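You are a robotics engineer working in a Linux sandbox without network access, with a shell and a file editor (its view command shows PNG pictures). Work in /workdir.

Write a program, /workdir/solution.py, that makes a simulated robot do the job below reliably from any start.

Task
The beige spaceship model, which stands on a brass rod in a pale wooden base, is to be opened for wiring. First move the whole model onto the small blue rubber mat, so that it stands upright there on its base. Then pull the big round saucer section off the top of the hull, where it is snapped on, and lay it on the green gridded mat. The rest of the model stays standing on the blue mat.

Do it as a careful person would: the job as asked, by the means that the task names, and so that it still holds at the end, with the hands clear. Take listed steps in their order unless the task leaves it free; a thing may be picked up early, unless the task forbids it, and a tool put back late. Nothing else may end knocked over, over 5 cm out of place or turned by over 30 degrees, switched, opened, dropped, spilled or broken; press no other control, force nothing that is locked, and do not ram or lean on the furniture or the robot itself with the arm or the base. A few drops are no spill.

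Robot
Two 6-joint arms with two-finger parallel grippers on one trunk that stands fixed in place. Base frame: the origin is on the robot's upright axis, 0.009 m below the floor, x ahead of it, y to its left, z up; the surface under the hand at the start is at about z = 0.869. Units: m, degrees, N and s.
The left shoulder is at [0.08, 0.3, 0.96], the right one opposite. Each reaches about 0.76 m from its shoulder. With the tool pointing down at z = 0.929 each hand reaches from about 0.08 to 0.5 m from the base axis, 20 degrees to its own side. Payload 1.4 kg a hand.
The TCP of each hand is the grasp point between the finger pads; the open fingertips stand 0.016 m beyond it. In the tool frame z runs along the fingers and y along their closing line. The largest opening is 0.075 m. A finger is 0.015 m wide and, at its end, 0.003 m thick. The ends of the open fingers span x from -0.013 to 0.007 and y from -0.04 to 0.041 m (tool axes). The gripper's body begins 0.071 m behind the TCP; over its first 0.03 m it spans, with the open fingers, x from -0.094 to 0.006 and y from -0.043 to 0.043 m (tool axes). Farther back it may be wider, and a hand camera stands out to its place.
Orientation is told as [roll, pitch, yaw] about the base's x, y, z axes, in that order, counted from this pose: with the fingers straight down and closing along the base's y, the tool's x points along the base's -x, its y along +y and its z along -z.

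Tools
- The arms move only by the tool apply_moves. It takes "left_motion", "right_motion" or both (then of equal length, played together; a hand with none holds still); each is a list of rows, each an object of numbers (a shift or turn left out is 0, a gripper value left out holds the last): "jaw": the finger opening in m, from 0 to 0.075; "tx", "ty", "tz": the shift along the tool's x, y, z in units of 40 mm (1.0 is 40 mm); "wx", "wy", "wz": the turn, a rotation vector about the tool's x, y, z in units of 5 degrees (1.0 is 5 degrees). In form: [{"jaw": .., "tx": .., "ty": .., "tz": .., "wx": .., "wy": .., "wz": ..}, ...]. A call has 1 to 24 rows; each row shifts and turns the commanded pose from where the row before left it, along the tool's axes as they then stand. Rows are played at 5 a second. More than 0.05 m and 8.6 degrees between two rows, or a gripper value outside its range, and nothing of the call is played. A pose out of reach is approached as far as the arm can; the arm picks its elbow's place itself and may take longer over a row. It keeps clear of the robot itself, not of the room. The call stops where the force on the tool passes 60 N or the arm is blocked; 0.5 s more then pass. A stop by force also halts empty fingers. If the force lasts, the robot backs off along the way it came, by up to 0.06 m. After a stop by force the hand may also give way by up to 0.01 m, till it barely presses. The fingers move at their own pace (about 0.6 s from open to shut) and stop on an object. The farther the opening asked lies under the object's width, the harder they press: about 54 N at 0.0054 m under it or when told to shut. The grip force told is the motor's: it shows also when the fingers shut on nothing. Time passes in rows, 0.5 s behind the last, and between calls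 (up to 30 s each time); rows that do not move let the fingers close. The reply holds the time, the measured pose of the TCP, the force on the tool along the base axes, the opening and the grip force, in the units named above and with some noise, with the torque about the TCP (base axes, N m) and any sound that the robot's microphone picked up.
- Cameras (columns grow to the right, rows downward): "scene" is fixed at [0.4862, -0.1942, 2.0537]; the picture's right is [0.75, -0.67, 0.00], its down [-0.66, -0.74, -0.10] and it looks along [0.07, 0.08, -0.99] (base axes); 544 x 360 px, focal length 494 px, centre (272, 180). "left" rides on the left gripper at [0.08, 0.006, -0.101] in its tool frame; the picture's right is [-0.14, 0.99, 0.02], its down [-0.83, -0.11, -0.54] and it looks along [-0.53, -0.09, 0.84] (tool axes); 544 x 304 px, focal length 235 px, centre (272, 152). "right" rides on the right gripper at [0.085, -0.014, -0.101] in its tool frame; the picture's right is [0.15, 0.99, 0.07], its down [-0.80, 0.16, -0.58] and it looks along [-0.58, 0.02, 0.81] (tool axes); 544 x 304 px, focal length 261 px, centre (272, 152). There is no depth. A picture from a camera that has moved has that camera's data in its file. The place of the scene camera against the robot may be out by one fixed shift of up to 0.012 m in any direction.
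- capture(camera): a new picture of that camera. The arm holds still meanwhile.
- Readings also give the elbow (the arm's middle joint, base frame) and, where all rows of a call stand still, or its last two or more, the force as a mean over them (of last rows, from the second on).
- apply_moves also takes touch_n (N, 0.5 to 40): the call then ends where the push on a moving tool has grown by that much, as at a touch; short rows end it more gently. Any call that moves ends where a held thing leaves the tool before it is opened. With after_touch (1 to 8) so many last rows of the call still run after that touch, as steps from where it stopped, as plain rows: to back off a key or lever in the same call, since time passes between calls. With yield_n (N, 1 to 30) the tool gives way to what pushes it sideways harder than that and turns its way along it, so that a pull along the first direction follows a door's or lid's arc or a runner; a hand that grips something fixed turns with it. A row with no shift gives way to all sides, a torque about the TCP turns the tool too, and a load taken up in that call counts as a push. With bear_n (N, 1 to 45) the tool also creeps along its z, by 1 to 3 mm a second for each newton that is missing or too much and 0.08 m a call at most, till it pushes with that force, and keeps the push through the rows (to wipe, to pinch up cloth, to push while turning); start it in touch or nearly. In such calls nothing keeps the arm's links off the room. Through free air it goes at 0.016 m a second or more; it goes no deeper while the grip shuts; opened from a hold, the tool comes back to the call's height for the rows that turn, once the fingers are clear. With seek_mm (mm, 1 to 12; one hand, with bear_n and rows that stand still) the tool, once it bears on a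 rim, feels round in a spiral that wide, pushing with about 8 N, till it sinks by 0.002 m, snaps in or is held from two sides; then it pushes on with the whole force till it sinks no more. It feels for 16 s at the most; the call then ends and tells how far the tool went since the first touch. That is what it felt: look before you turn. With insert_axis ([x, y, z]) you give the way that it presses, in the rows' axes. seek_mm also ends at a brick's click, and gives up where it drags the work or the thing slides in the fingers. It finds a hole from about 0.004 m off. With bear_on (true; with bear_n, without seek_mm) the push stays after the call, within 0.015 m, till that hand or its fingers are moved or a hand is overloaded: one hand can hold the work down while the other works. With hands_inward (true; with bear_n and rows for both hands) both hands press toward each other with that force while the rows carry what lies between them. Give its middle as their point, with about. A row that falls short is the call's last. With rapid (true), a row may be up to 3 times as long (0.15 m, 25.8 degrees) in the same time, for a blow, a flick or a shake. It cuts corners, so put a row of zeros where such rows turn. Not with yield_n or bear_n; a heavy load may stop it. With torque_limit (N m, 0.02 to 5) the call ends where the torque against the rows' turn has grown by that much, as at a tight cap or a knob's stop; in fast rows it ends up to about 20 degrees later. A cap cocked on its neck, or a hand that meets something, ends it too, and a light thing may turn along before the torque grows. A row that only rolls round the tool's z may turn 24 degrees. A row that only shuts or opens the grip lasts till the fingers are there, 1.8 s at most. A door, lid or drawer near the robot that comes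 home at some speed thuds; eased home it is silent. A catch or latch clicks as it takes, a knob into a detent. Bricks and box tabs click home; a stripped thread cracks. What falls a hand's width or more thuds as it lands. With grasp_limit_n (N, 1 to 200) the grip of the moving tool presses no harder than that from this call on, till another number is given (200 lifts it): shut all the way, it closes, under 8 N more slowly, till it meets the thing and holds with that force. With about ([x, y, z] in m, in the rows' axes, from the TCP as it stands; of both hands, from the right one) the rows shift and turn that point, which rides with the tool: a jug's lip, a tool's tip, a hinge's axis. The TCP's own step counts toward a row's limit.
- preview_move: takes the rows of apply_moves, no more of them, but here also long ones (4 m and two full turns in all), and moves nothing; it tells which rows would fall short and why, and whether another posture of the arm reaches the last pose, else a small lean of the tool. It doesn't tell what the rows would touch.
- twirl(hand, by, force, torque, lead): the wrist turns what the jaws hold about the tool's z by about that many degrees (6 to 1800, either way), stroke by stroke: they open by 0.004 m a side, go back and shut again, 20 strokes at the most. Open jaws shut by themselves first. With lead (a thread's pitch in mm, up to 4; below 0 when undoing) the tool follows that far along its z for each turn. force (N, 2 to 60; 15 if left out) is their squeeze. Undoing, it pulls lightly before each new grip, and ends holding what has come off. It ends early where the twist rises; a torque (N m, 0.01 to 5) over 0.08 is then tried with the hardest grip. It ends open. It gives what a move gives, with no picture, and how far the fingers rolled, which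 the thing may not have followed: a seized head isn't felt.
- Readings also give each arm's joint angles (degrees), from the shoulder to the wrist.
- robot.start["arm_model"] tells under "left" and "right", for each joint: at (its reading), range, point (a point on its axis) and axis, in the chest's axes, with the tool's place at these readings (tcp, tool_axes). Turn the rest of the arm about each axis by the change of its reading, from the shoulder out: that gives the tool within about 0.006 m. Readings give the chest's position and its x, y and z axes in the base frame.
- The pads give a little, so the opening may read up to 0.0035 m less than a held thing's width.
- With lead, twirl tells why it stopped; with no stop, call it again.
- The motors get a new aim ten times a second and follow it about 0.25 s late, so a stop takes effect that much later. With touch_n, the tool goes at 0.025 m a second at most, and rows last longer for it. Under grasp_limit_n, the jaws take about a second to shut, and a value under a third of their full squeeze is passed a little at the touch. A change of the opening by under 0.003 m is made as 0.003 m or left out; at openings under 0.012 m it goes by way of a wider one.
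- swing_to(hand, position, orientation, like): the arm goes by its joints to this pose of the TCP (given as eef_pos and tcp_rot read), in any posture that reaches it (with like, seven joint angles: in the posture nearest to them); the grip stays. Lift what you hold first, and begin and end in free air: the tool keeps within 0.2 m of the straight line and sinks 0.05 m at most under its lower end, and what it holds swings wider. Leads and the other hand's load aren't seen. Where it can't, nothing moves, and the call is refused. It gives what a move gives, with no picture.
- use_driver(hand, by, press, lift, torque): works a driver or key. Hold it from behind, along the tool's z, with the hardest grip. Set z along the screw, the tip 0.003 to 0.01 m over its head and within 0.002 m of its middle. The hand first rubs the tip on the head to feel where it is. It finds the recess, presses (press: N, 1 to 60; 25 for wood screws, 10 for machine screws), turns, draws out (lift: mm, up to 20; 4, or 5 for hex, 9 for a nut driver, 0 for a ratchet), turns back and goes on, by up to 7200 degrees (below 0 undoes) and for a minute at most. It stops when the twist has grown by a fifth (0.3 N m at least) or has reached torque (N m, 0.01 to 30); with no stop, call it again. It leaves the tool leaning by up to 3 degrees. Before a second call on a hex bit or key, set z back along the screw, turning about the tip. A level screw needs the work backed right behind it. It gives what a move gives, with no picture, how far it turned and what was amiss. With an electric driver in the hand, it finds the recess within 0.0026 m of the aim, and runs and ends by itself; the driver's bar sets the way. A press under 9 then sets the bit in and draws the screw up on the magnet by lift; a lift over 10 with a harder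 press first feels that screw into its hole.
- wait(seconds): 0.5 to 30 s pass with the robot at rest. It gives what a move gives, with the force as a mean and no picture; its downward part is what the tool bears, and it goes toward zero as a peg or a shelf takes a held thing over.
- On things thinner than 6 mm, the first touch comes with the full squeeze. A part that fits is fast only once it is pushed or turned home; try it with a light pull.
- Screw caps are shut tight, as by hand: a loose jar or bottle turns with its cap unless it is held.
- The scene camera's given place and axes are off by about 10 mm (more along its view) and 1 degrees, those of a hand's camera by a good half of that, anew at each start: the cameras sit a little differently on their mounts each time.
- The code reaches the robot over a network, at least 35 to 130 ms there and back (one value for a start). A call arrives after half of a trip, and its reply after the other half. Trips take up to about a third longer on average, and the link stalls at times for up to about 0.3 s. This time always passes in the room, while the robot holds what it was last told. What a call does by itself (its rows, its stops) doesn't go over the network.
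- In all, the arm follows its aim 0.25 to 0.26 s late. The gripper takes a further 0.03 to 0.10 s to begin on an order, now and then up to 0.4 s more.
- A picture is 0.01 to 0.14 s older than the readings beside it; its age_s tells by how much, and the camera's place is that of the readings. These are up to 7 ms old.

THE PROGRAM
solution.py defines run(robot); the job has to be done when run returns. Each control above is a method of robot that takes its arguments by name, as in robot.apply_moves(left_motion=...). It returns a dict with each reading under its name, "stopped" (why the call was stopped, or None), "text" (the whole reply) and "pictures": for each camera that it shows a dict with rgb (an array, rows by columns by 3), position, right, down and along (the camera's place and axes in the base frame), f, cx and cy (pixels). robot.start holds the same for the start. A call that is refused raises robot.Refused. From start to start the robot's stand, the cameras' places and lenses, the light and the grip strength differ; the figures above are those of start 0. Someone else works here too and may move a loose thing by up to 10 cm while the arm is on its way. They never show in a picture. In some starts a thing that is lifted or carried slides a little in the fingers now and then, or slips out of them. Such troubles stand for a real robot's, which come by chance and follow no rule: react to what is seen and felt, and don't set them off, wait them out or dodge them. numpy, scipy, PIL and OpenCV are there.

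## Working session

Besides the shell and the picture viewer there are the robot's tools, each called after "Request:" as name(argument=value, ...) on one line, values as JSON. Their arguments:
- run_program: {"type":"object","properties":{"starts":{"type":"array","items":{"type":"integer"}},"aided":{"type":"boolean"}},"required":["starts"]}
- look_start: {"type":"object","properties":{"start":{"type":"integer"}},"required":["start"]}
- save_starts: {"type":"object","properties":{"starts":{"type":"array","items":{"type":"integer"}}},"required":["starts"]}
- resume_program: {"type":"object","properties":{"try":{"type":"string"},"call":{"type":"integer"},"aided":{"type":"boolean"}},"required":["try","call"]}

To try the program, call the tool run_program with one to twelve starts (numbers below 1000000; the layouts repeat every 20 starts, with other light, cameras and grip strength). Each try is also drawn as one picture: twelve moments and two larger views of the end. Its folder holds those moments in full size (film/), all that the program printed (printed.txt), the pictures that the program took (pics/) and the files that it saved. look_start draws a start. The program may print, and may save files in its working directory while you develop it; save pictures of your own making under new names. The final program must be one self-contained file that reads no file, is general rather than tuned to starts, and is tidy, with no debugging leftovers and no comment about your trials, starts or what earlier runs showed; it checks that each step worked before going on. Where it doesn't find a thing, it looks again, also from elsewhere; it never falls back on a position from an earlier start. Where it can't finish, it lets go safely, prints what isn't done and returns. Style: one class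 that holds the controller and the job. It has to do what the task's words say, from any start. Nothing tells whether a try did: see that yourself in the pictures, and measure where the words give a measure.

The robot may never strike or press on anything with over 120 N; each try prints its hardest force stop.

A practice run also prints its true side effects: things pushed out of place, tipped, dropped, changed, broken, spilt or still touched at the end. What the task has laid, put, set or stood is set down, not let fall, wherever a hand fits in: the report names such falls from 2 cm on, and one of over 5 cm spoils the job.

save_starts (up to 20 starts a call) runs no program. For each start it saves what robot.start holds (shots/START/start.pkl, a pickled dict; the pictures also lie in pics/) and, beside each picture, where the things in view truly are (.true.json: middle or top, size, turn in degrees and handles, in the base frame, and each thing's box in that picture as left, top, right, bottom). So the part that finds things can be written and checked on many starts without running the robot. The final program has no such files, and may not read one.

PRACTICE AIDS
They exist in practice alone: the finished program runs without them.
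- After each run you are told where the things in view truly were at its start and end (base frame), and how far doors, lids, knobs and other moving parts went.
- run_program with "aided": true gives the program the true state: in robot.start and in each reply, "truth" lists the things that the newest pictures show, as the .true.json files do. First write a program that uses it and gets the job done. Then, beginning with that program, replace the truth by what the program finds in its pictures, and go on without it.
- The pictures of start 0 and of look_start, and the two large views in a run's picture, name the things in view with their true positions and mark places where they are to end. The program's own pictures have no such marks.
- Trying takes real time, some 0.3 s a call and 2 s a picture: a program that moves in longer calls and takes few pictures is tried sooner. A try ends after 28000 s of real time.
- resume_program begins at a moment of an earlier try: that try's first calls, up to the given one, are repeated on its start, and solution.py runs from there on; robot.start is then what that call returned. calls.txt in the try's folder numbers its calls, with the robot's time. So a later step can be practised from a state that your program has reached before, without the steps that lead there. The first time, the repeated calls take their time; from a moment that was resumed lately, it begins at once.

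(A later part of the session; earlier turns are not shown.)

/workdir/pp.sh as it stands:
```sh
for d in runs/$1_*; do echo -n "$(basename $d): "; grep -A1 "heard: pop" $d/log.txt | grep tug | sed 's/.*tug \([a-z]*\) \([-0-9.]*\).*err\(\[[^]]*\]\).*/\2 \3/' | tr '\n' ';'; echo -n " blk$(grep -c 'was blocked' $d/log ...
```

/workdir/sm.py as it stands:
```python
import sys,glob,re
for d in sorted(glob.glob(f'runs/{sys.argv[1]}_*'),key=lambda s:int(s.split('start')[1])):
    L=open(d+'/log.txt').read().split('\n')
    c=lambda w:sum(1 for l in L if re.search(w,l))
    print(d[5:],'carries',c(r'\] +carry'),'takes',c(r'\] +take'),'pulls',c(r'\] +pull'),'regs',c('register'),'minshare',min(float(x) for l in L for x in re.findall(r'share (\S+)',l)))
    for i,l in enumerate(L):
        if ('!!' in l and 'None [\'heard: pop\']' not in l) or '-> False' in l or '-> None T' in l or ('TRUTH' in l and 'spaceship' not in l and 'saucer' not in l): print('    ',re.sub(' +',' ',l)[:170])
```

Request:
run_program(starts=[67,68,69,70,71,73,74,75])

```text
start 67: the program ran to its end; ended at 218 s after 128 calls; force stops 0; side effects: none; picture: runs/034_start67/film.png
truly, at the start (base frame, m): spaceship model middle [0.749, -0.131, 1.028], turned -86.0 degrees; soldering mat top [0.521, -0.02, 0.859], turned -80.0 degrees; green work mat middle [0.477, -0.394, 0.857], turned -86.0 degrees; soft dusting brush middle [0.587, 0.397, 0.859], turned -116.0 degrees; red paint brush middle [0.669, 0.411, 0.859], turned -92.0 degrees; silicone soldering mat middle [0.521, -0.02, 0.858], turned -86.0 degrees; wiring note middle [0.743, -0.367, 0.856], its own corners [[0.637, -0.311, 0.856], [0.649, -0.44, 0.856], [0.848, -0.423, 0.856], [0.837, -0.293, 0.856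]], 100% lying open; sanding block middle [0.608, 0.597, 0.87], turned -86.0 degrees; ribbed paint test plate middle [0.763, 0.441, 0.858], turned -128.0 degrees; black lead middle [0.725, -0.521, 0.859]; red lead middle [0.729, -0.531, 0.859]; red clip lead middle [0.793, -0.462, 0.857]; hull cover middle [0.718, 0.595, 0.86], turned -86.0 degrees; long crocodile clip middle [0.761, -0.564, 0.858], turned -88.0 degrees; wooden stirring stick middle [0.84, 0.374, 0.856], turned -21.0 degrees
truly, at the end (base frame, m): spaceship model middle [0.492, 0.001, 1.033], turned -46.0 degrees; saucer section middle [0.474, -0.407, 0.881], turned -73.0 degrees; green work mat middle [0.477, -0.394, 0.857], turned -86.0 degrees; soft dusting brush middle [0.587, 0.397, 0.859], turned -116.0 degrees; sanding block middle [0.608, 0.597, 0.87], turned -86.0 degrees
truly, parts that move: fine current knob turns from 0 (shut) to 300 (open) degrees: 0 at the start, 0 to 0 on the way, 0 at the end; current knob turns from 0 (shut) to 300 (open) degrees: 150 at the start, 150 to 150 on the way, 150 at the end; fine voltage knob turns from 0 (shut) to 300 (open) degrees: 0 at the start, 0 to 0 on the way, 0 at the end; voltage knob turns from 0 (shut) to 300 (open) degrees: 0 at the start, 0 to 0 on the way, 0 at the end; red rocker switch turns from -12 (shut) to 12 (open) degrees: -12 at the start, -12 to -12 on the way, -12 at the end; clamp lever turns from 0 (shut) to 42 (open) degrees: -0 at the start, -0 to -0 on the way, -0 at the end
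Done.
time 217.5

start 68: the program ran to its end; ended at 208 s after 118 calls; force stops 0; side effects: none; picture: runs/034_start68/film.png
truly, at the start (base frame, m): spaceship model middle [0.731, -0.108, 1.038], turned -92.0 degrees; soldering mat top [0.515, 0.027, 0.868], turned -86.0 degrees; green work mat middle [0.431, -0.34, 0.867], turned -92.0 degrees; soft dusting brush middle [0.615, 0.449, 0.869], turned -84.0 degrees; silicone soldering mat middle [0.515, 0.027, 0.867], turned -92.0 degrees; red paint brush middle [0.709, 0.421, 0.869], turned -123.0 degrees; wiring note middle [0.699, -0.341, 0.865], its own corners [[0.6, -0.274, 0.865], [0.598, -0.404, 0.865], [0.798, -0.408, 0.865], [0.8, -0.278, 0.865]], 100% lying open; black lead middle [0.665, -0.493, 0.868]; red lead middle [0.671, -0.5, 0.868]
truly, at the end (base frame, m): spaceship model middle [0.497, 0.05, 1.042], turned -53.0 degrees; saucer section middle [0.432, -0.355, 0.891], turned -64.0 degrees; green work mat middle [0.431, -0.34, 0.867], turned -92.0 degrees; soft dusting brush middle [0.615, 0.449, 0.869], turned -84.0 degrees
truly, parts that move: fine current knob turns from 0 (shut) to 300 (open) degrees: 0 at the start, 0 to 0 on the way, 0 at the end; current knob turns from 0 (shut) to 300 (open) degrees: 150 at the start, 150 to 150 on the way, 150 at the end; fine voltage knob turns from 0 (shut) to 300 (open) degrees: 0 at the start, 0 to 0 on the way, 0 at the end; voltage knob turns from 0 (shut) to 300 (open) degrees: 0 at the start, 0 to 0 on the way, 0 at the end; clamp lever turns from 0 (shut) to 42 (open) degrees: -0 at the start, -0 to -0 on the way, -0 at the end; power button slides from 0 (shut) to 4 (open) mm: -0 at the start,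 -0 to -0 on the way, -0 at the end
Done.
time 207.8

start 69: the program ran to its end; ended at 191 s after 115 calls; force stops 0; side effects: none; picture: runs/034_start69/film.png
truly, at the start (base frame, m): spaceship model middle [0.707, 0.184, 1.024], turned -89.0 degrees; soldering mat top [0.484, 0.306, 0.855], turned -83.0 degrees; silicone soldering mat middle [0.484, 0.306, 0.854], turned -89.0 degrees; green work mat middle [0.421, -0.066, 0.853], turned -89.0 degrees; black lead middle [0.661, -0.212, 0.856]; barrel plug middle [0.65, -0.432, 0.857], turned -154.0 degrees; red lead middle [0.67, -0.212, 0.855]; long crocodile clip middle [0.68, -0.2, 0.854], turned -67.0 degrees; long clip jaw middle [0.685, -0.211, 0.858], turned to -0.0 degrees (shut 0.0, open 22.0); red clip lead middle [0.728, -0.139, 0.853]; wiring note middle [0.689, -0.051, 0.852], its own corners [[0.586, 0.01, 0.852], [0.591, -0.12, 0.852], [0.791, -0.112, 0.852], [0.786, 0.018, 0.852]], 100% lying open; soldering iron cord middle [0.819, -0.209, 0.89]; strip of masking tape middle [0.712, 0.297, 1.195], turned -89.0 degrees
truly, at the end (base frame, m): spaceship model middle [0.454, 0.33, 1.029], turned -49.0 degrees; fine enamelled wire middle [0.444, 0.302, 1.034]; deflector dish middle [0.557, 0.222, 1.178], turned -49.0 degrees; fine yellow wire middle [0.404, 0.398, 1.108]; saucer section middle [0.423, -0.076, 0.877], turned -31.0 degrees; strip of masking tape middle [0.386, 0.42, 1.2], turned -49.0 degrees; green work mat middle [0.421, -0.066, 0.853], turned -89.0 degrees; silicone soldering mat middle [0.484, 0.306, 0.854], turned -89.0 degrees
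truly, parts that move: long clip jaw turns from 0 (shut) to 22 (open) degrees: -0 at the start, -0 to -0 on the way, -0 at the end; voltage knob turns from 0 (shut) to 300 (open) degrees: 0 at the start, 0 to 0 on the way, 0 at the end; heat dial turns from 0 (shut) to 270 (open) degrees: 0 at the start, 0 to 0 on the way, 0 at the end; fine current knob turns from 0 (shut) to 300 (open) degrees: 0 at the start, 0 to 0 on the way, 0 at the end; current knob turns from 0 (shut) to 300 (open) degrees: 150 at the start, 150 to 150 on the way, 150 at the end; fine voltage knob turns from 0 (shut) to 300 (open) degrees: 0 at the start, 0 to 0 on the way, 0 at the end; power button slides from 0 (shut) to 4 (open) mm: -0 at the start, -0 to -0 on the way, -0 at the end; clamp lever turns from 0 (shut) to 42 (open) degrees: -0 at the start, -0 to -0 on the way, -0 at the end
Done.
time 190.6

start 70: the program ran to its end; ended at 291 s after 185 calls; force stops 0; side effects: none; picture: runs/034_start70/film.png
truly, at the start (base frame, m): spaceship model middle [0.718, -0.039, 1.028], turned -88.0 degrees; soldering mat top [0.494, 0.082, 0.858], turned -82.0 degrees; green work mat middle [0.434, -0.29, 0.857], turned -88.0 degrees; silicone soldering mat middle [0.494, 0.082, 0.858], turned -88.0 degrees; soft dusting brush middle [0.555, 0.521, 0.859], turned -52.0 degrees; wiring note middle [0.701, -0.273, 0.856], its own corners [[0.598, -0.213, 0.856], [0.604, -0.343, 0.856], [0.804, -0.334, 0.856], [0.798, -0.204, 0.856]], 100% lying open; black lead middle [0.677, -0.427, 0.859]; red lead middle [0.68, -0.437, 0.859]; red paint brush middle [0.648, 0.563, 0.859], turned -96.0 degrees; red clip lead middle [0.774, -0.366, 0.859]; ribbed paint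 test plate middle [0.733, 0.531, 0.858], turned -81.0 degrees; sanding block middle [0.606, 0.695, 0.87], turned -88.0 degrees
truly, at the end (base frame, m): spaceship model middle [0.468, 0.11, 1.033], turned -49.0 degrees; saucer section middle [0.44, -0.301, 0.881], turned -57.0 degrees; green work mat middle [0.434, -0.29, 0.857], turned -88.0 degrees; soft dusting brush middle [0.555, 0.521, 0.859], turned -52.0 degrees; strip of masking tape middle [0.4, 0.201, 1.203], turned -49.0 degrees; sanding block middle [0.606, 0.695, 0.87], turned -88.0 degrees; red paint brush middle [0.648, 0.563, 0.859], turned -96.0 degrees; blue led board middle [0.558, -0.81, 0.86], turned -74.0 degrees
truly, parts that move: clamp lever turns from 0 (shut) to 42 (open) degrees: -0 at the start, -0 to -0 on the way, -0 at the end; fine current knob turns from 0 (shut) to 300 (open) degrees: 0 at the start, 0 to 0 on the way, 0 at the end; current knob turns from 0 (shut) to 300 (open) degrees: 150 at the start, 150 to 150 on the way, 150 at the end; fine voltage knob turns from 0 (shut) to 300 (open) degrees: 0 at the start, 0 to 0 on the way, 0 at the end; voltage knob turns from 0 (shut) to 300 (open) degrees: 0 at the start, 0 to 0 on the way, 0 at the end
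Done.
time 290.7

start 71: the program ran to its end; ended at 197 s after 114 calls; force stops 0; side effects: none; picture: runs/034_start71/film.png
truly, at the start (base frame, m): spaceship model middle [0.752, -0.1, 1.025], turned -96.0 degrees; soldering mat top [0.546, 0.049, 0.855], turned -90.0 degrees; green work mat middle [0.437, -0.311, 0.854], turned -96.0 degrees; silicone soldering mat middle [0.546, 0.049, 0.854], turned -96.0 degrees; soft dusting brush middle [0.659, 0.45, 0.856], turned -61.0 degrees; wiring note middle [0.704, -0.331, 0.852], its own corners [[0.61, -0.257, 0.852], [0.598, -0.387, 0.852], [0.797, -0.405, 0.852], [0.809, -0.275, 0.852]], 100% lying open; black lead middle [0.665, -0.474, 0.855]; red lead middle [0.667, -0.488, 0.855]; red paint brush middle [0.738, 0.447, 0.856], turned -44.0 degrees; long crocodile clip middle [0.711, -0.514, 0.855], turned -55.0 degrees; red clip lead middle [0.746, -0.448, 0.853]
truly, at the end (base frame, m): spaceship model middle [0.521, 0.077, 1.029], turned -57.0 degrees; saucer section middle [0.444, -0.32, 0.878], turned -61.0 degrees; green work mat middle [0.437, -0.311, 0.854], turned -96.0 degrees; blue led board middle [0.477, -0.829, 0.857], turned -106.0 degrees; strip of masking tape middle [0.464, 0.175, 1.2], turned -57.0 degrees; fine yellow wire middle [0.479, 0.151, 1.108]; barrel plug middle [0.616, -0.704, 0.858], turned -162.0 degrees
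truly, parts that move: fine current knob turns from 0 (shut) to 300 (open) degrees: 0 at the start, 0 to 0 on the way, 0 at the end; current knob turns from 0 (shut) to 300 (open) degrees: 150 at the start, 150 to 150 on the way, 150 at the end; fine voltage knob turns from 0 (shut) to 300 (open) degrees: 0 at the start, 0 to 0 on the way, 0 at the end; voltage knob turns from 0 (shut) to 300 (open) degrees: 0 at the start, 0 to 0 on the way, 0 at the end; clamp lever turns from 0 (shut) to 42 (open) degrees: -0 at the start, -0 to -0 on the way, -0 at the end
Done.
time 196.7

start 73: the program ran to its end; ended at 206 s after 128 calls; force stops 0; side effects: none; picture: runs/034_start73/film.png
truly, at the start (base frame, m): spaceship model middle [0.705, 0.13, 1.025], turned -92.0 degrees; soldering mat top [0.488, 0.263, 0.856], turned -86.0 degrees; silicone soldering mat middle [0.488, 0.263, 0.855], turned -92.0 degrees; green work mat middle [0.408, -0.105, 0.854], turned -92.0 degrees; red lead middle [0.65, -0.262, 0.856]; black lead middle [0.648, -0.249, 0.856]; long clip jaw middle [0.653, -0.295, 0.86], turned to -0.0 degrees (shut 0.0, open 22.0); long crocodile clip middle [0.655, -0.282, 0.855], turned -100.0 degrees; red clip lead middle [0.719, -0.21, 0.854]; wiring note middle [0.675, -0.103, 0.853], its own corners [[0.576, -0.038, 0.853], [0.575, -0.168, 0.853], [0.775, -0.169, 0.853], [0.776, -0.039, 0.853]], 100% lying open; soldering iron cord middle [0.791, -0.278, 0.892]; soldering iron middle [0.825, -0.265, 1.001], turned -92.0 degrees; heat dial middle [0.835, -0.268, 0.892], turned to 0.0 degrees (shut 0.0, open 270.0); red paint brush middle [0.666, 0.66, 0.857], turned -80.0 degrees; strip of masking tape middle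 [0.715, 0.243, 1.196], turned -92.0 degrees
truly, at the end (base frame, m): spaceship model middle [0.463, 0.288, 1.03], turned -51.0 degrees; blue led board middle [0.506, -0.648, 0.857], turned -59.0 degrees; strip of masking tape middle [0.398, 0.381, 1.201], turned -51.0 degrees; red led board middle [0.541, -0.719, 0.857], turned -92.0 degrees; barrel plug middle [0.618, -0.482, 0.858], turned -157.0 degrees; fine enamelled wire middle [0.453, 0.26, 1.035]
truly, parts that move: long clip jaw turns from 0 (shut) to 22 (open) degrees: -0 at the start, -0 to -0 on the way, -0 at the end; heat dial turns from 0 (shut) to 270 (open) degrees: 0 at the start, 0 to 0 on the way, 0 at the end; fine current knob turns from 0 (shut) to 300 (open) degrees: 0 at the start, 0 to 0 on the way, 0 at the end; current knob turns from 0 (shut) to 300 (open) degrees: 150 at the start, 150 to 150 on the way, 150 at the end; fine voltage knob turns from 0 (shut) to 300 (open) degrees: 0 at the start, 0 to 0 on the way, 0 at the end; voltage knob turns from 0 (shut) to 300 (open) degrees: 0 at the start, 0 to 0 on the way, 0 at the end; earth terminal turns from 0 (shut) to 360 (open) degrees: 0 at the start, 0 to 0 on the way, 0 at the end; red rocker switch turns from -12 (shut) to 12 (open) degrees: -12 at the start, -12 to -12 on the way, -12 at the end
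Done.
time 205.5

start 74: the program ran to its end; ended at 253 s after 159 calls; force stops 0; side effects: none; picture: runs/034_start74/film.png
truly, at the start (base frame, m): spaceship model middle [0.723, -0.114, 1.041], turned -95.0 degrees; soldering mat top [0.513, 0.03, 0.871], turned -89.0 degrees; green work mat middle [0.414, -0.334, 0.87], turned -95.0 degrees; silicone soldering mat middle [0.513, 0.03, 0.87], turned -95.0 degrees; soft dusting brush middle [0.629, 0.492, 0.872], turned -55.0 degrees; black lead middle [0.646, -0.49, 0.871]; red lead middle [0.647, -0.503, 0.871]
truly, at the end (base frame, m): spaceship model middle [0.491, 0.059, 1.045], turned -58.0 degrees; saucer section middle [0.414, -0.345, 0.894], turned -68.0 degrees; green work mat middle [0.414, -0.334, 0.87], turned -95.0 degrees; soft dusting brush middle [0.629, 0.492, 0.872], turned -55.0 degrees; red lead middle [0.647, -0.503, 0.871]; black lead middle [0.646, -0.49, 0.871]; barrel plug middle [0.605, -0.721, 0.874], turned -161.0 degrees; strip of masking tape middle [0.437, 0.158, 1.216], turned -58.0 degrees
truly, parts that move: fine current knob turns from 0 (shut) to 300 (open) degrees: 0 at the start, 0 to 0 on the way, 0 at the end; current knob turns from 0 (shut) to 300 (open) degrees: 150 at the start, 150 to 150 on the way, 150 at the end; fine voltage knob turns from 0 (shut) to 300 (open) degrees: 0 at the start, 0 to 0 on the way, 0 at the end; voltage knob turns from 0 (shut) to 300 (open) degrees: 0 at the start, 0 to 0 on the way, 0 at the end; power button slides from 0 (shut) to 4 (open) mm: -0 at the start, -0 to -0 on the way, -0 at the end; clamp lever turns from 0 (shut) to 42 (open) degrees: -0 at the start, -0 to -0 on the way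, -0 at the end
Done.
time 252.4

start 75: the program ran to its end; ended at 226 s after 135 calls; force stops 0; side effects: none; picture: runs/034_start75/film.png
truly, at the start (base frame, m): spaceship model middle [0.735, -0.141, 1.03], turned -87.0 degrees; soldering mat top [0.507, -0.028, 0.86], turned -81.0 degrees; green work mat middle [0.459, -0.401, 0.859], turned -87.0 degrees; soft dusting brush middle [0.572, 0.395, 0.861], turned -64.0 degrees; red paint brush middle [0.598, 0.421, 0.861], turned -63.0 degrees; silicone soldering mat middle [0.507, -0.028, 0.859], turned -87.0 degrees; wiring note middle [0.726, -0.376, 0.857], its own corners [[0.621, -0.319, 0.857], [0.631, -0.449, 0.857], [0.831, -0.434, 0.857], [0.821, -0.304, 0.857]], 100% lying open; sanding block middle [0.601, 0.589, 0.872], turned -87.0 degrees; black lead middle [0.707, -0.53, 0.861]; red lead middle [0.71, -0.541, 0.861]; wooden stirring stick middle [0.791, 0.306, 0.858], turned -72.0 degrees; hull cover middle [0.711, 0.585, 0.862], turned -87.0 degrees; long crocodile clip middle [0.722, -0.592, 0.86], turned -115.0 degrees; red clip lead middle [0.786, -0.503, 0.861]; long clip jaw middle [0.717, -0.604, 0.864], turned to -0.0 degrees (shut 0.0, open 22.0)
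truly, at the end (base frame, m): spaceship model middle [0.485, -0.009, 1.034], turned -48.0 degrees; saucer section middle [0.459, -0.409, 0.883], turned -78.0 degrees; green work mat middle [0.459, -0.401, 0.859], turned -87.0 degrees; soft dusting brush middle [0.572, 0.395, 0.861], turned -64.0 degrees; red paint brush middle [0.598, 0.421, 0.861], turned -63.0 degrees
truly, parts that move: long clip jaw turns from 0 (shut) to 22 (open) degrees: -0 at the start, -0 to -0 on the way, -0 at the end; short clip jaw turns from 0 (shut) to 22 (open) degrees: -0 at the start, -0 to -0 on the way, -0 at the end; red rocker switch turns from -12 (shut) to 12 (open) degrees: -12 at the start, -12 to -12 on the way, -12 at the end; heat dial turns from 0 (shut) to 270 (open) degrees: 0 at the start, 0 to 0 on the way, 0 at the end; fine voltage knob turns from 0 (shut) to 300 (open) degrees: 0 at the start, 0 to 0 on the way, 0 at the end; voltage knob turns from 0 (shut) to 300 (open) degrees: 0 at the start, 0 to 0 on the way, 0 at the end; fine current knob turns from 0 (shut) to 300 (open) degrees: 0 at the start, 0 to 0 on the way, 0 at the end; current knob turns from 0 (shut) to 300 (open) degrees: 150 at the start, 150 to 150 on the way, 150 at the end
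Done.
time 225.9
```

```bash
cd /workdir && bash pp.sh 034; python3 sm.py 034; grep -E "\] +(=?carry|=lift|track|=set_down|move_model|open_model)|heard" runs/034_start70/log.txt | sed 's/  */ /g; s/H\[[^]]*\]az[-0-9]* dip[-0-9.]* -> //' | cut -c1-130 | head -40
```

```text
034_start67: 17.500 [-39.  -1. 115.]; blk0 | 034_start68: 16.000 [-45.  -8. 134.]; blk0 | 034_start69: 4.000 [ 0. -2. 21.]; blk0 | 034_start70: 7.000 [-8. -5. 57.]; blk0 | 034_start71: 4.000 [-1. -0. 21.]; blk0 | 034_start73: 16.000 [-42. -39. 168.]; blk0 | 034_start74: 16.000 [-46. -12. 140.]; blk0 | 034_start75: 17.500 [-38.   1. 109.]; blk0 | 
034_start67 carries 1 takes 3 pulls 1 regs 16 minshare 0.23
034_start68 carries 1 takes 3 pulls 1 regs 14 minshare 0.13
034_start69 carries 1 takes 3 pulls 1 regs 14 minshare 0.15
     [112] travel left [-90. -45. 145. 10. 90. 0.] -> False err[ 1. -0. 2.][-0.1 -0.3 0. ] F[ 1.5 0.8 -0.6] w0.0751 g0.1
     [112] travel left [-90. -45. 165. -20. 90. 0.] -> False err[ 1. -0. 2.][-0.1 -0.3 0. ] F[ 1.5 0.8 -0.6] w0.0751 g0.1
     [112] travel left [-90. -40. 115. 35. 90. 0.] -> False err[ 1. -0. 2.][-0.1 -0.3 0. ] F[ 1.5 0.8 -0.6] w0.0751 g0.1
     [114] travel left [-90. -45. 145. 10. 90. 0.] -> False err[ 1. 0. -3.][-0.2 -0.2 0.5] F[ 0.1 0.3 -1.6] w0.0751 g0.0
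     [114] travel left [-90. -45. 165. -20. 90. 0.] -> False err[ 1. 0. -3.][-0.2 -0.2 0.5] F[ 0.1 0.3 -1.6] w0.0751 g0.0
     [114] travel left [-90. -40. 115. 35. 90. 0.] -> False err[ 1. 0. -3.][-0.2 -0.2 0.5] F[ 0.1 0.3 -1.6] w0.0751 g0.0
034_start70 carries 3 takes 5 pulls 1 regs 22 minshare 0.19
034_start71 carries 1 takes 3 pulls 1 regs 14 minshare 0.19
034_start73 carries 1 takes 3 pulls 1 regs 15 minshare 0.11
034_start74 carries 2 takes 4 pulls 1 regs 18 minshare 0.12
     [ 1] move left T[0.306 0.298 1.113][-179.7 0.1 179.5] 0.040 -> False err[ 1. -0. -0.][-0. -0.3 -0.1] F[ 0.4 -0.6 0.7] w0.0749 g0.0
     [ 4] move right T[ 0.236 -0.463 1.115][-179.5 -0.1 179.7] 0.040 -> False err[ 1. -0. 0.][-0.2 -0.3 -0. ] F[-1.3 2. -0.5] w0.0749 g0.0
034_start75 carries 1 takes 3 pulls 1 regs 16 minshare 0.15
[ 15] move_model
[ 31] carry right -47.477
[ 37] =lift -> True 
[ 38] track right H[0.007 0.013 0.207]az69 dip-0.3 T[ 0.733 -0.083 0.88 ][ 0.5 1.4 -87.1] bench 0.8595 
[ 41] track right H[0.007 0.013 0.208]az69 dip-0.8 T[ 0.695 -0.056 0.885][ -0.7 -0.1 -80.4] bench 0.8595 
[ 43] track right H[0.007 0.012 0.209]az69 dip-0.9 T[ 0.656 -0.031 0.886][ -0.5 0.1 -74. ] bench 0.8595 
[ 45] track right H[0.008 0.013 0.209]az69 dip-1.2 T[ 0.618 -0.004 0.886][ -0.7 0.1 -67.7] bench 0.8595 
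[ 47] track right H[0.01 0.014 0.213]az69 dip-1.6 T[0.579 0.024 0.885][ -0.4 0.1 -60.7] bench 0.8595 
[ 49] track right H[0.011 0.014 0.215]az69 dip-2.0 T[0.544 0.049 0.887][ -0.3 0.1 -54.3] bench 0.8595 
[ 51] track right H[0.011 0.014 0.218]az69 dip-2.3 T[0.51 0.075 0.888][ -0.2 -0.1 -47.6] bench 0.8595 
[ 54] =carry -> H[0.011 0.014 0.218]az69 dip-2.3 
[ 56] track right H[0.012 0.015 0.218]az70 dip-3.2 T[0.505 0.075 0.861][ -0.7 0.9 -47.7] bench 0.8595 
[ 56] =set_down -> None 
[ 61] move_model
[ 78] carry left -45.315
[ 86] =lift -> True 
[ 87] track left H[0.006 0.015 0.227]az68 dip-5.9 T[0.479 0.08 0.866][ -4.4 2.5 -63.8] bench 0.8597 
[ 87] =carry -> H[0.006 0.015 0.227]az68 dip-5.9 
[ 89] track left H[0.007 0.014 0.226]az68 dip-6.1 T[0.48 0.081 0.859][ -0.2 0.4 -63.5] bench 0.8597 
[ 89] =set_down -> None 
[ 94] move_model
[109] carry left -49.339
[115] =lift -> True 
[116] track left H[0.011 0.013 0.204]az60 dip-0.6 T[0.479 0.095 0.88 ][ 0.5 1.4 -69.4] bench 0.8596 
[119] track left H[0.013 0.016 0.206]az60 dip-3.4 T[0.482 0.086 0.894][ -2. 1.2 -59.3] bench 0.8596 
[121] track left H[0.013 0.015 0.206]az60 dip-3.4 T[0.51 0.076 0.891][ -0. 0.1 -49.4] bench 0.8596 
[123] =carry -> H[0.013 0.015 0.206]az60 dip-3.4 
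[125] track left H[0.013 0.014 0.206]az60 dip-3.3 T[0.509 0.076 0.859][ -0.4 0.6 -48.6] bench 0.8596 
[125] =set_down -> None 
[132] open_model
[163] !! None ['heard: pop']
```

```bash
cd /workdir && awk -F'[][]' '$2+0>=54 && $2+0<=94' runs/034_start70/log.txt | grep -vE "fit|park|=survey|travel|=approach|=take|green" | sed 's/  */ /g; s/ bench.*//' | cut -c1-150
```

```text
[ 54] settle right 0.006 -> True err[-1. 0. 0.][ 0.3 -0.3 0.1] F[-0.9 -0.8 -5. ] w0.008 g46.4
[ 54] =carry -> H[0.011 0.014 0.218]az69 dip-2.3 
[ 54] set_down right H[0.011 0.014 0.218]az69 dip-2.3
[ 55] move right H[0.529 0.076 1.08 ]az22 dip-2.3 0.004 0.000 -> True err[-1. -0. -0.][0.5 0.3 0. ] F[-0.4 1.2 1. ] w0.008 g46.2
[ 56] see_mat blue scene ns -> True [ 0.492 0.084 92.364 0.999]
[ 56] track right H[0.011 0.014 0.218]az69 dip-2.3 -> H[0.012 0.015 0.218]az70 dip-3.2 T[0.505 0.075 0.861][ -0.7 0.9 -47.7]
[ 56] =set_down -> None 
[ 56] let_go right H[0.005 0.011 0.202]az70 dip-0.0
[ 57] set_jaw right 0.034 24 -> True err[-1. -0. -1.][0. 0.2 0. ] F[-0.2 1.1 -0.2] w0.034 g0.0
[ 58] move right H[0.517 0.079 1.064]az22 dip-0.0 0.008 -> True err[ 3. 0. -3.][-0.3 -0.1 0. ] F[2.1 2. 0. ] w0.034 g0.1
[ 58] settle right 0.005 -> True err[ 3. 0. -3.][-0.3 -0.1 0. ] F[2.1 2. 0. ] w0.034 g0.1
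[ 59] move right H[0.406 0.033 1.064]az22 dip-0.0 0.015 -> True err[ 1. 1. -4.][-0.7 0.3 0.3] F[2.8 3. 1.2] w0.034 g0.1
[ 60] set_jaw right 0.075 -> True err[ 1. -1. -3.][-0.6 0.3 -0.1] F[ 1.2 1.3 -0.5] w0.075 g0.0
[ 60] =let_go -> None 
[ 60] =move_model -> None 
[ 61] see_model scene ns -> True T[0.5 0.082 0.859][ 0. 0. -55.3]
[ 61] see_mat blue scene ns -> True [ 0.492 0.084 92.364 0.999]
[ 61] move_model
[ 61] plan_carry -> (left,H[0.008 0.01 0.202]az60 dip-0.0,-45.315) 
[ 62] take left H[0.008 0.01 0.202]az60 dip-0.0 rod
[ 62] approach left H[0.008 0.01 0.202]az60 dip-0.0 0.034
[ 65] see_model scene ns -> True T[0.501 0.082 0.859][ 0. 0. -55.3]
[ 66] register left -> H[-0.054 -0.091 0.2 ]az59 dip0.1 T[0.5 0.081 0.859][ 0. 0. -55.3]
[ 67] set_jaw left 0.034 -> True err[-0. 1. -1.][ 0.2 0.1 -0.1] F[-0.2 1.9 -1. ] w0.034 g0.0
[ 68] move left H[0.393 0.071 1.061]az5 dip-0.0 0.012 -> True err[ 0. 2. -2.][ 0.4 0.2 -0.1] F[ 0.4 2.3 -0.4] w0.034 g0.0
[ 68] settle left 0.004 -> True err[ 0. 2. -2.][ 0.4 0.2 -0.1] F[ 0.4 2.3 -0.4] w0.034 g0.0
[ 69] see_model scene ns -> True T[0.5 0.081 0.859][ 0. 0. -55.3]
[ 70] register left -> H[-0.056 -0.093 0.202]az59 dip0.6 T[0.5 0.081 0.859][ 0. 0. -55.3]
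[ 71] move left H[0.463 0.076 1.061]az5 dip-0.0 0.012 -> True err[-3. 2. -2.][ 0.5 0.1 -0.1] F[-2.1 2.7 -0.9] w0.034 g0.1
[ 71] settle left 0.004 -> True err[-3. 2. -2.][ 0.5 0.1 -0.1] F[-2.1 2.7 -0.9] w0.034 g0.1
[ 72] see_model scene ns -> True T[0.5 0.081 0.859][ 0. 0. -55.3]
[ 73] register left -> H[-0.017 -0.031 0.2 ]az60 dip-0.3 T[0.5 0.081 0.859][ 0. 0. -55.3]
[ 74] move left H[0.512 0.08 1.061]az5 dip-0.0 0.012 -> True err[-3. 0. 1.][ 0.2 -0.3 -0.1] F[-3.7 2.9 -0.5] w0.034 g0.1
[ 75] settle left 0.002 -> True err[-1. 0. -0.][ 0.2 0.1 -0.1] F[-2.7 2. -0.7] w0.034 g0.1
[ 76] see_model scene ns -> True T[0.5 0.081 0.858][ 0. 0. -55.3]
[ 77] register left -> H[0.008 0.012 0.199]az59 dip-1.0 T[0.5 0.081 0.859][ 0. 0. -55.3]
[ 78] set_jaw left 0.000 50 -> True err[ 1. -0. -2.][-1.1 0.1 0. ] F[-1.3 0.6 -0.7] w0.0087 g41.7
[ 78] carry left -45.315
[ 78] lift left
[ 79] bear left 5.000 -> True err[ 1. -1. -1.][-1.4 0. -0.2] F[-2.6 0.8 -3.5] w0.0087 g42.2
[ 80] bear left 6.000 -> True err[ 0. -1. 0.][-1.1 -0.1 -0.2] F[-7.4 6.7 -6.1] w0.0087 g42.5
[ 81] bear left 7.000 -> True err[2. 0. 3.][-0.8 -0.3 0. ] F[-3.2 0.9 -5.2] w0.0087 g42.4
[ 82] bear left 8.000 -> True err[ 2. -0. 8.][-1.4 -1.3 0. ] F[ -3.2 2.5 -11.9] w0.0087 g42.5
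[ 83] bear left 9.000 -> True err[ 5. -2. 30.][-3.9 -5.5 0.4] F[ 0.7 -0.5 -6.3] w0.0087 g42.5
[ 84] move left H[0.514 0.08 1.084]az5 dip-0.2 0.006 7.500 -> True err[ 4. -3. 5.][-1.4 -1.6 -0.1] F[-1.8 2.2 -9.1] w0.0086 g42.3
[ 86] settle left 0.005 -> True err[2. 0. 6.][-0.8 -0.8 -0. ] F[ 3.5 -3.6 -4.9] w0.0086 g42.9
[ 86] =lift -> True 
[ 87] see_mat blue scene ns -> True [ 0.491 0.084 92.364 0.999]
[ 87] track left H[0.009 0.012 0.199]az60 dip0.0 -> H[0.006 0.015 0.227]az68 dip-5.9 T[0.479 0.08 0.866][ -4.4 2.5 -63.8]
[ 87] =carry -> H[0.006 0.015 0.227]az68 dip-5.9 
[ 87] set_down left H[0.006 0.015 0.227]az68 dip-5.9
[ 88] move left H[0.496 0.081 1.089]az4 dip-5.9 0.004 0.000 -> True err[ 2. -1. -4.][0.2 0.2 0.1] F[ 2.4 -1. -2.7] w0.0086 g42.4
[ 89] see_mat blue scene ns -> True [ 0.491 0.084 92.364 0.999]
[ 89] track left H[0.006 0.015 0.227]az68 dip-5.9 -> H[0.007 0.014 0.226]az68 dip-6.1 T[0.48 0.081 0.859][ -0.2 0.4 -63.5]
[ 89] =set_down -> None 
[ 89] let_go left H[0.008 0.01 0.202]az60 dip-0.0
[ 90] set_jaw left 0.034 24 -> True err[ 2. -0. -4.][0.2 0.5 0.1] F[-0.6 0.3 -0.5] w0.0336 g0.0
[ 91] move left H[0.492 0.078 1.064]az-4 dip-0.0 0.008 -> True err[ 2. -2. -1.][ 0.2 -0.3 0.4] F[ 3.3 -2.6 -0.7] w0.0336 g0.1
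[ 91] settle left 0.005 -> True err[ 2. -2. -1.][ 0.2 -0.3 0.4] F[ 3.3 -2.6 -0.7] w0.0336 g0.1
[ 92] move left H[0.373 0.086 1.064]az-4 dip-0.0 0.015 -> True err[ 2. -2. -1.][-0.2 0. -0.1] F[ 2.2 -1.3 0.5] w0.0336 g0.1
[ 93] set_jaw left 0.075 -> True err[ 1. -1. -2.][-0.1 0.2 -0.1] F[ 2. -0.4 -0.8] w0.075 g0.0
[ 93] =let_go -> None 
[ 93] =move_model -> None 
[ 94] see_model scene ns -> True T[0.479 0.088 0.858][ 0. 0. -69.3]
[ 94] see_mat blue scene ns -> True [ 0.491 0.084 92.364 0.999]
[ 94] move_model
[ 94] plan_carry -> (left,H[0.008 0.01 0.202]az60 dip-0.0,-49.339) 
[ 94] take left H[0.008 0.01 0.202]az60 dip-0.0 rod
[ 94] approach left H[0.008 0.01 0.202]az60 dip-0.0 0.034
```

```bash
cd /workdir && cp main.py solution.py && python3 -c "import solution" && tail -62 solution.py
```

```text
    def fetch_saucer(self):
        """Slide a finger under the rim of a saucer that lies elsewhere, and lay it on the green mat."""
        for side in self.nearest_first(self.saucer):
            here, down = (self.plan_lay(side, place, self.model) for place in (self.saucer[:3, 3], self.mats["green"]))
            if here is None or down is None:
                continue
            rim = at_height(backed(here, 0.012), self.bench + 0.048)
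            if not self.travel(side, inverse(self.arms[side], raised(backed(rim, 0.075), 0.08))):
                continue
            if all(self.move(side, backed(rim, distance), 0.008) and self.settle(side) for distance in (0.075, 0)):
                self.set_jaw(side, 0.0, SAUCER_GRIP)
            self.held[side] = "saucer"
            if self.insist(side, raised(rim, 0.08), 0.008, SAUCER_WEIGHT):
                self.lay(side, grasp_at(np.zeros(3), 0, -RIM_GRIP - 0.01, roll=RIM_ROLL[side]), down)
            self.leave_saucer(side)
            self.park(side)
            return
        raise RuntimeError("no hand can take up the saucer where it lies")

    def get_ready(self):
        for side in SIDES:
            self.move(side, raised(self.aimed(side), 0.08), 0.04)
            self.park(side)
            self.calibrate(side)

    def next_step(self):
        """Look how things stand. Gives the first step that is still to do, or None."""
        self.survey(["model", "saucer", "blue mat", "green mat"])
        if not self.model_placed():
            return self.move_model
        if self.shape is WHOLE:
            return self.open_model
        return None if self.saucer_placed() else self.fetch_saucer

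    def work(self):
        self.get_ready()
        self.survey(["model"])
        near, far = self.nearest_first(self.model)
        self.look_closely(far)
        self.park(far)
        self.look_closely(near)
        tries = {self.move_model: 6, self.open_model: 5, self.fetch_saucer: 3}
        while tries.get(step := self.next_step()):
            tries[step] -= 1
            step()

    def run(self):
        try:
            self.work()
        except (RuntimeError, self.robot.Refused) as trouble:
            print("Stopped:", trouble)
        self.park_both()
        undone = [what for what, done in (("the model is not seen standing on the blue mat", self.model_placed()),
                                          ("the saucer is still on the hull", self.shape is HULL),
                                          ("the saucer is not seen lying on the green mat", self.saucer_placed()))
                  if not done]
        print("Not done: " + "; ".join(undone) if undone else "Done.")


def run(robot):
    ModelOpener(robot).run()
```

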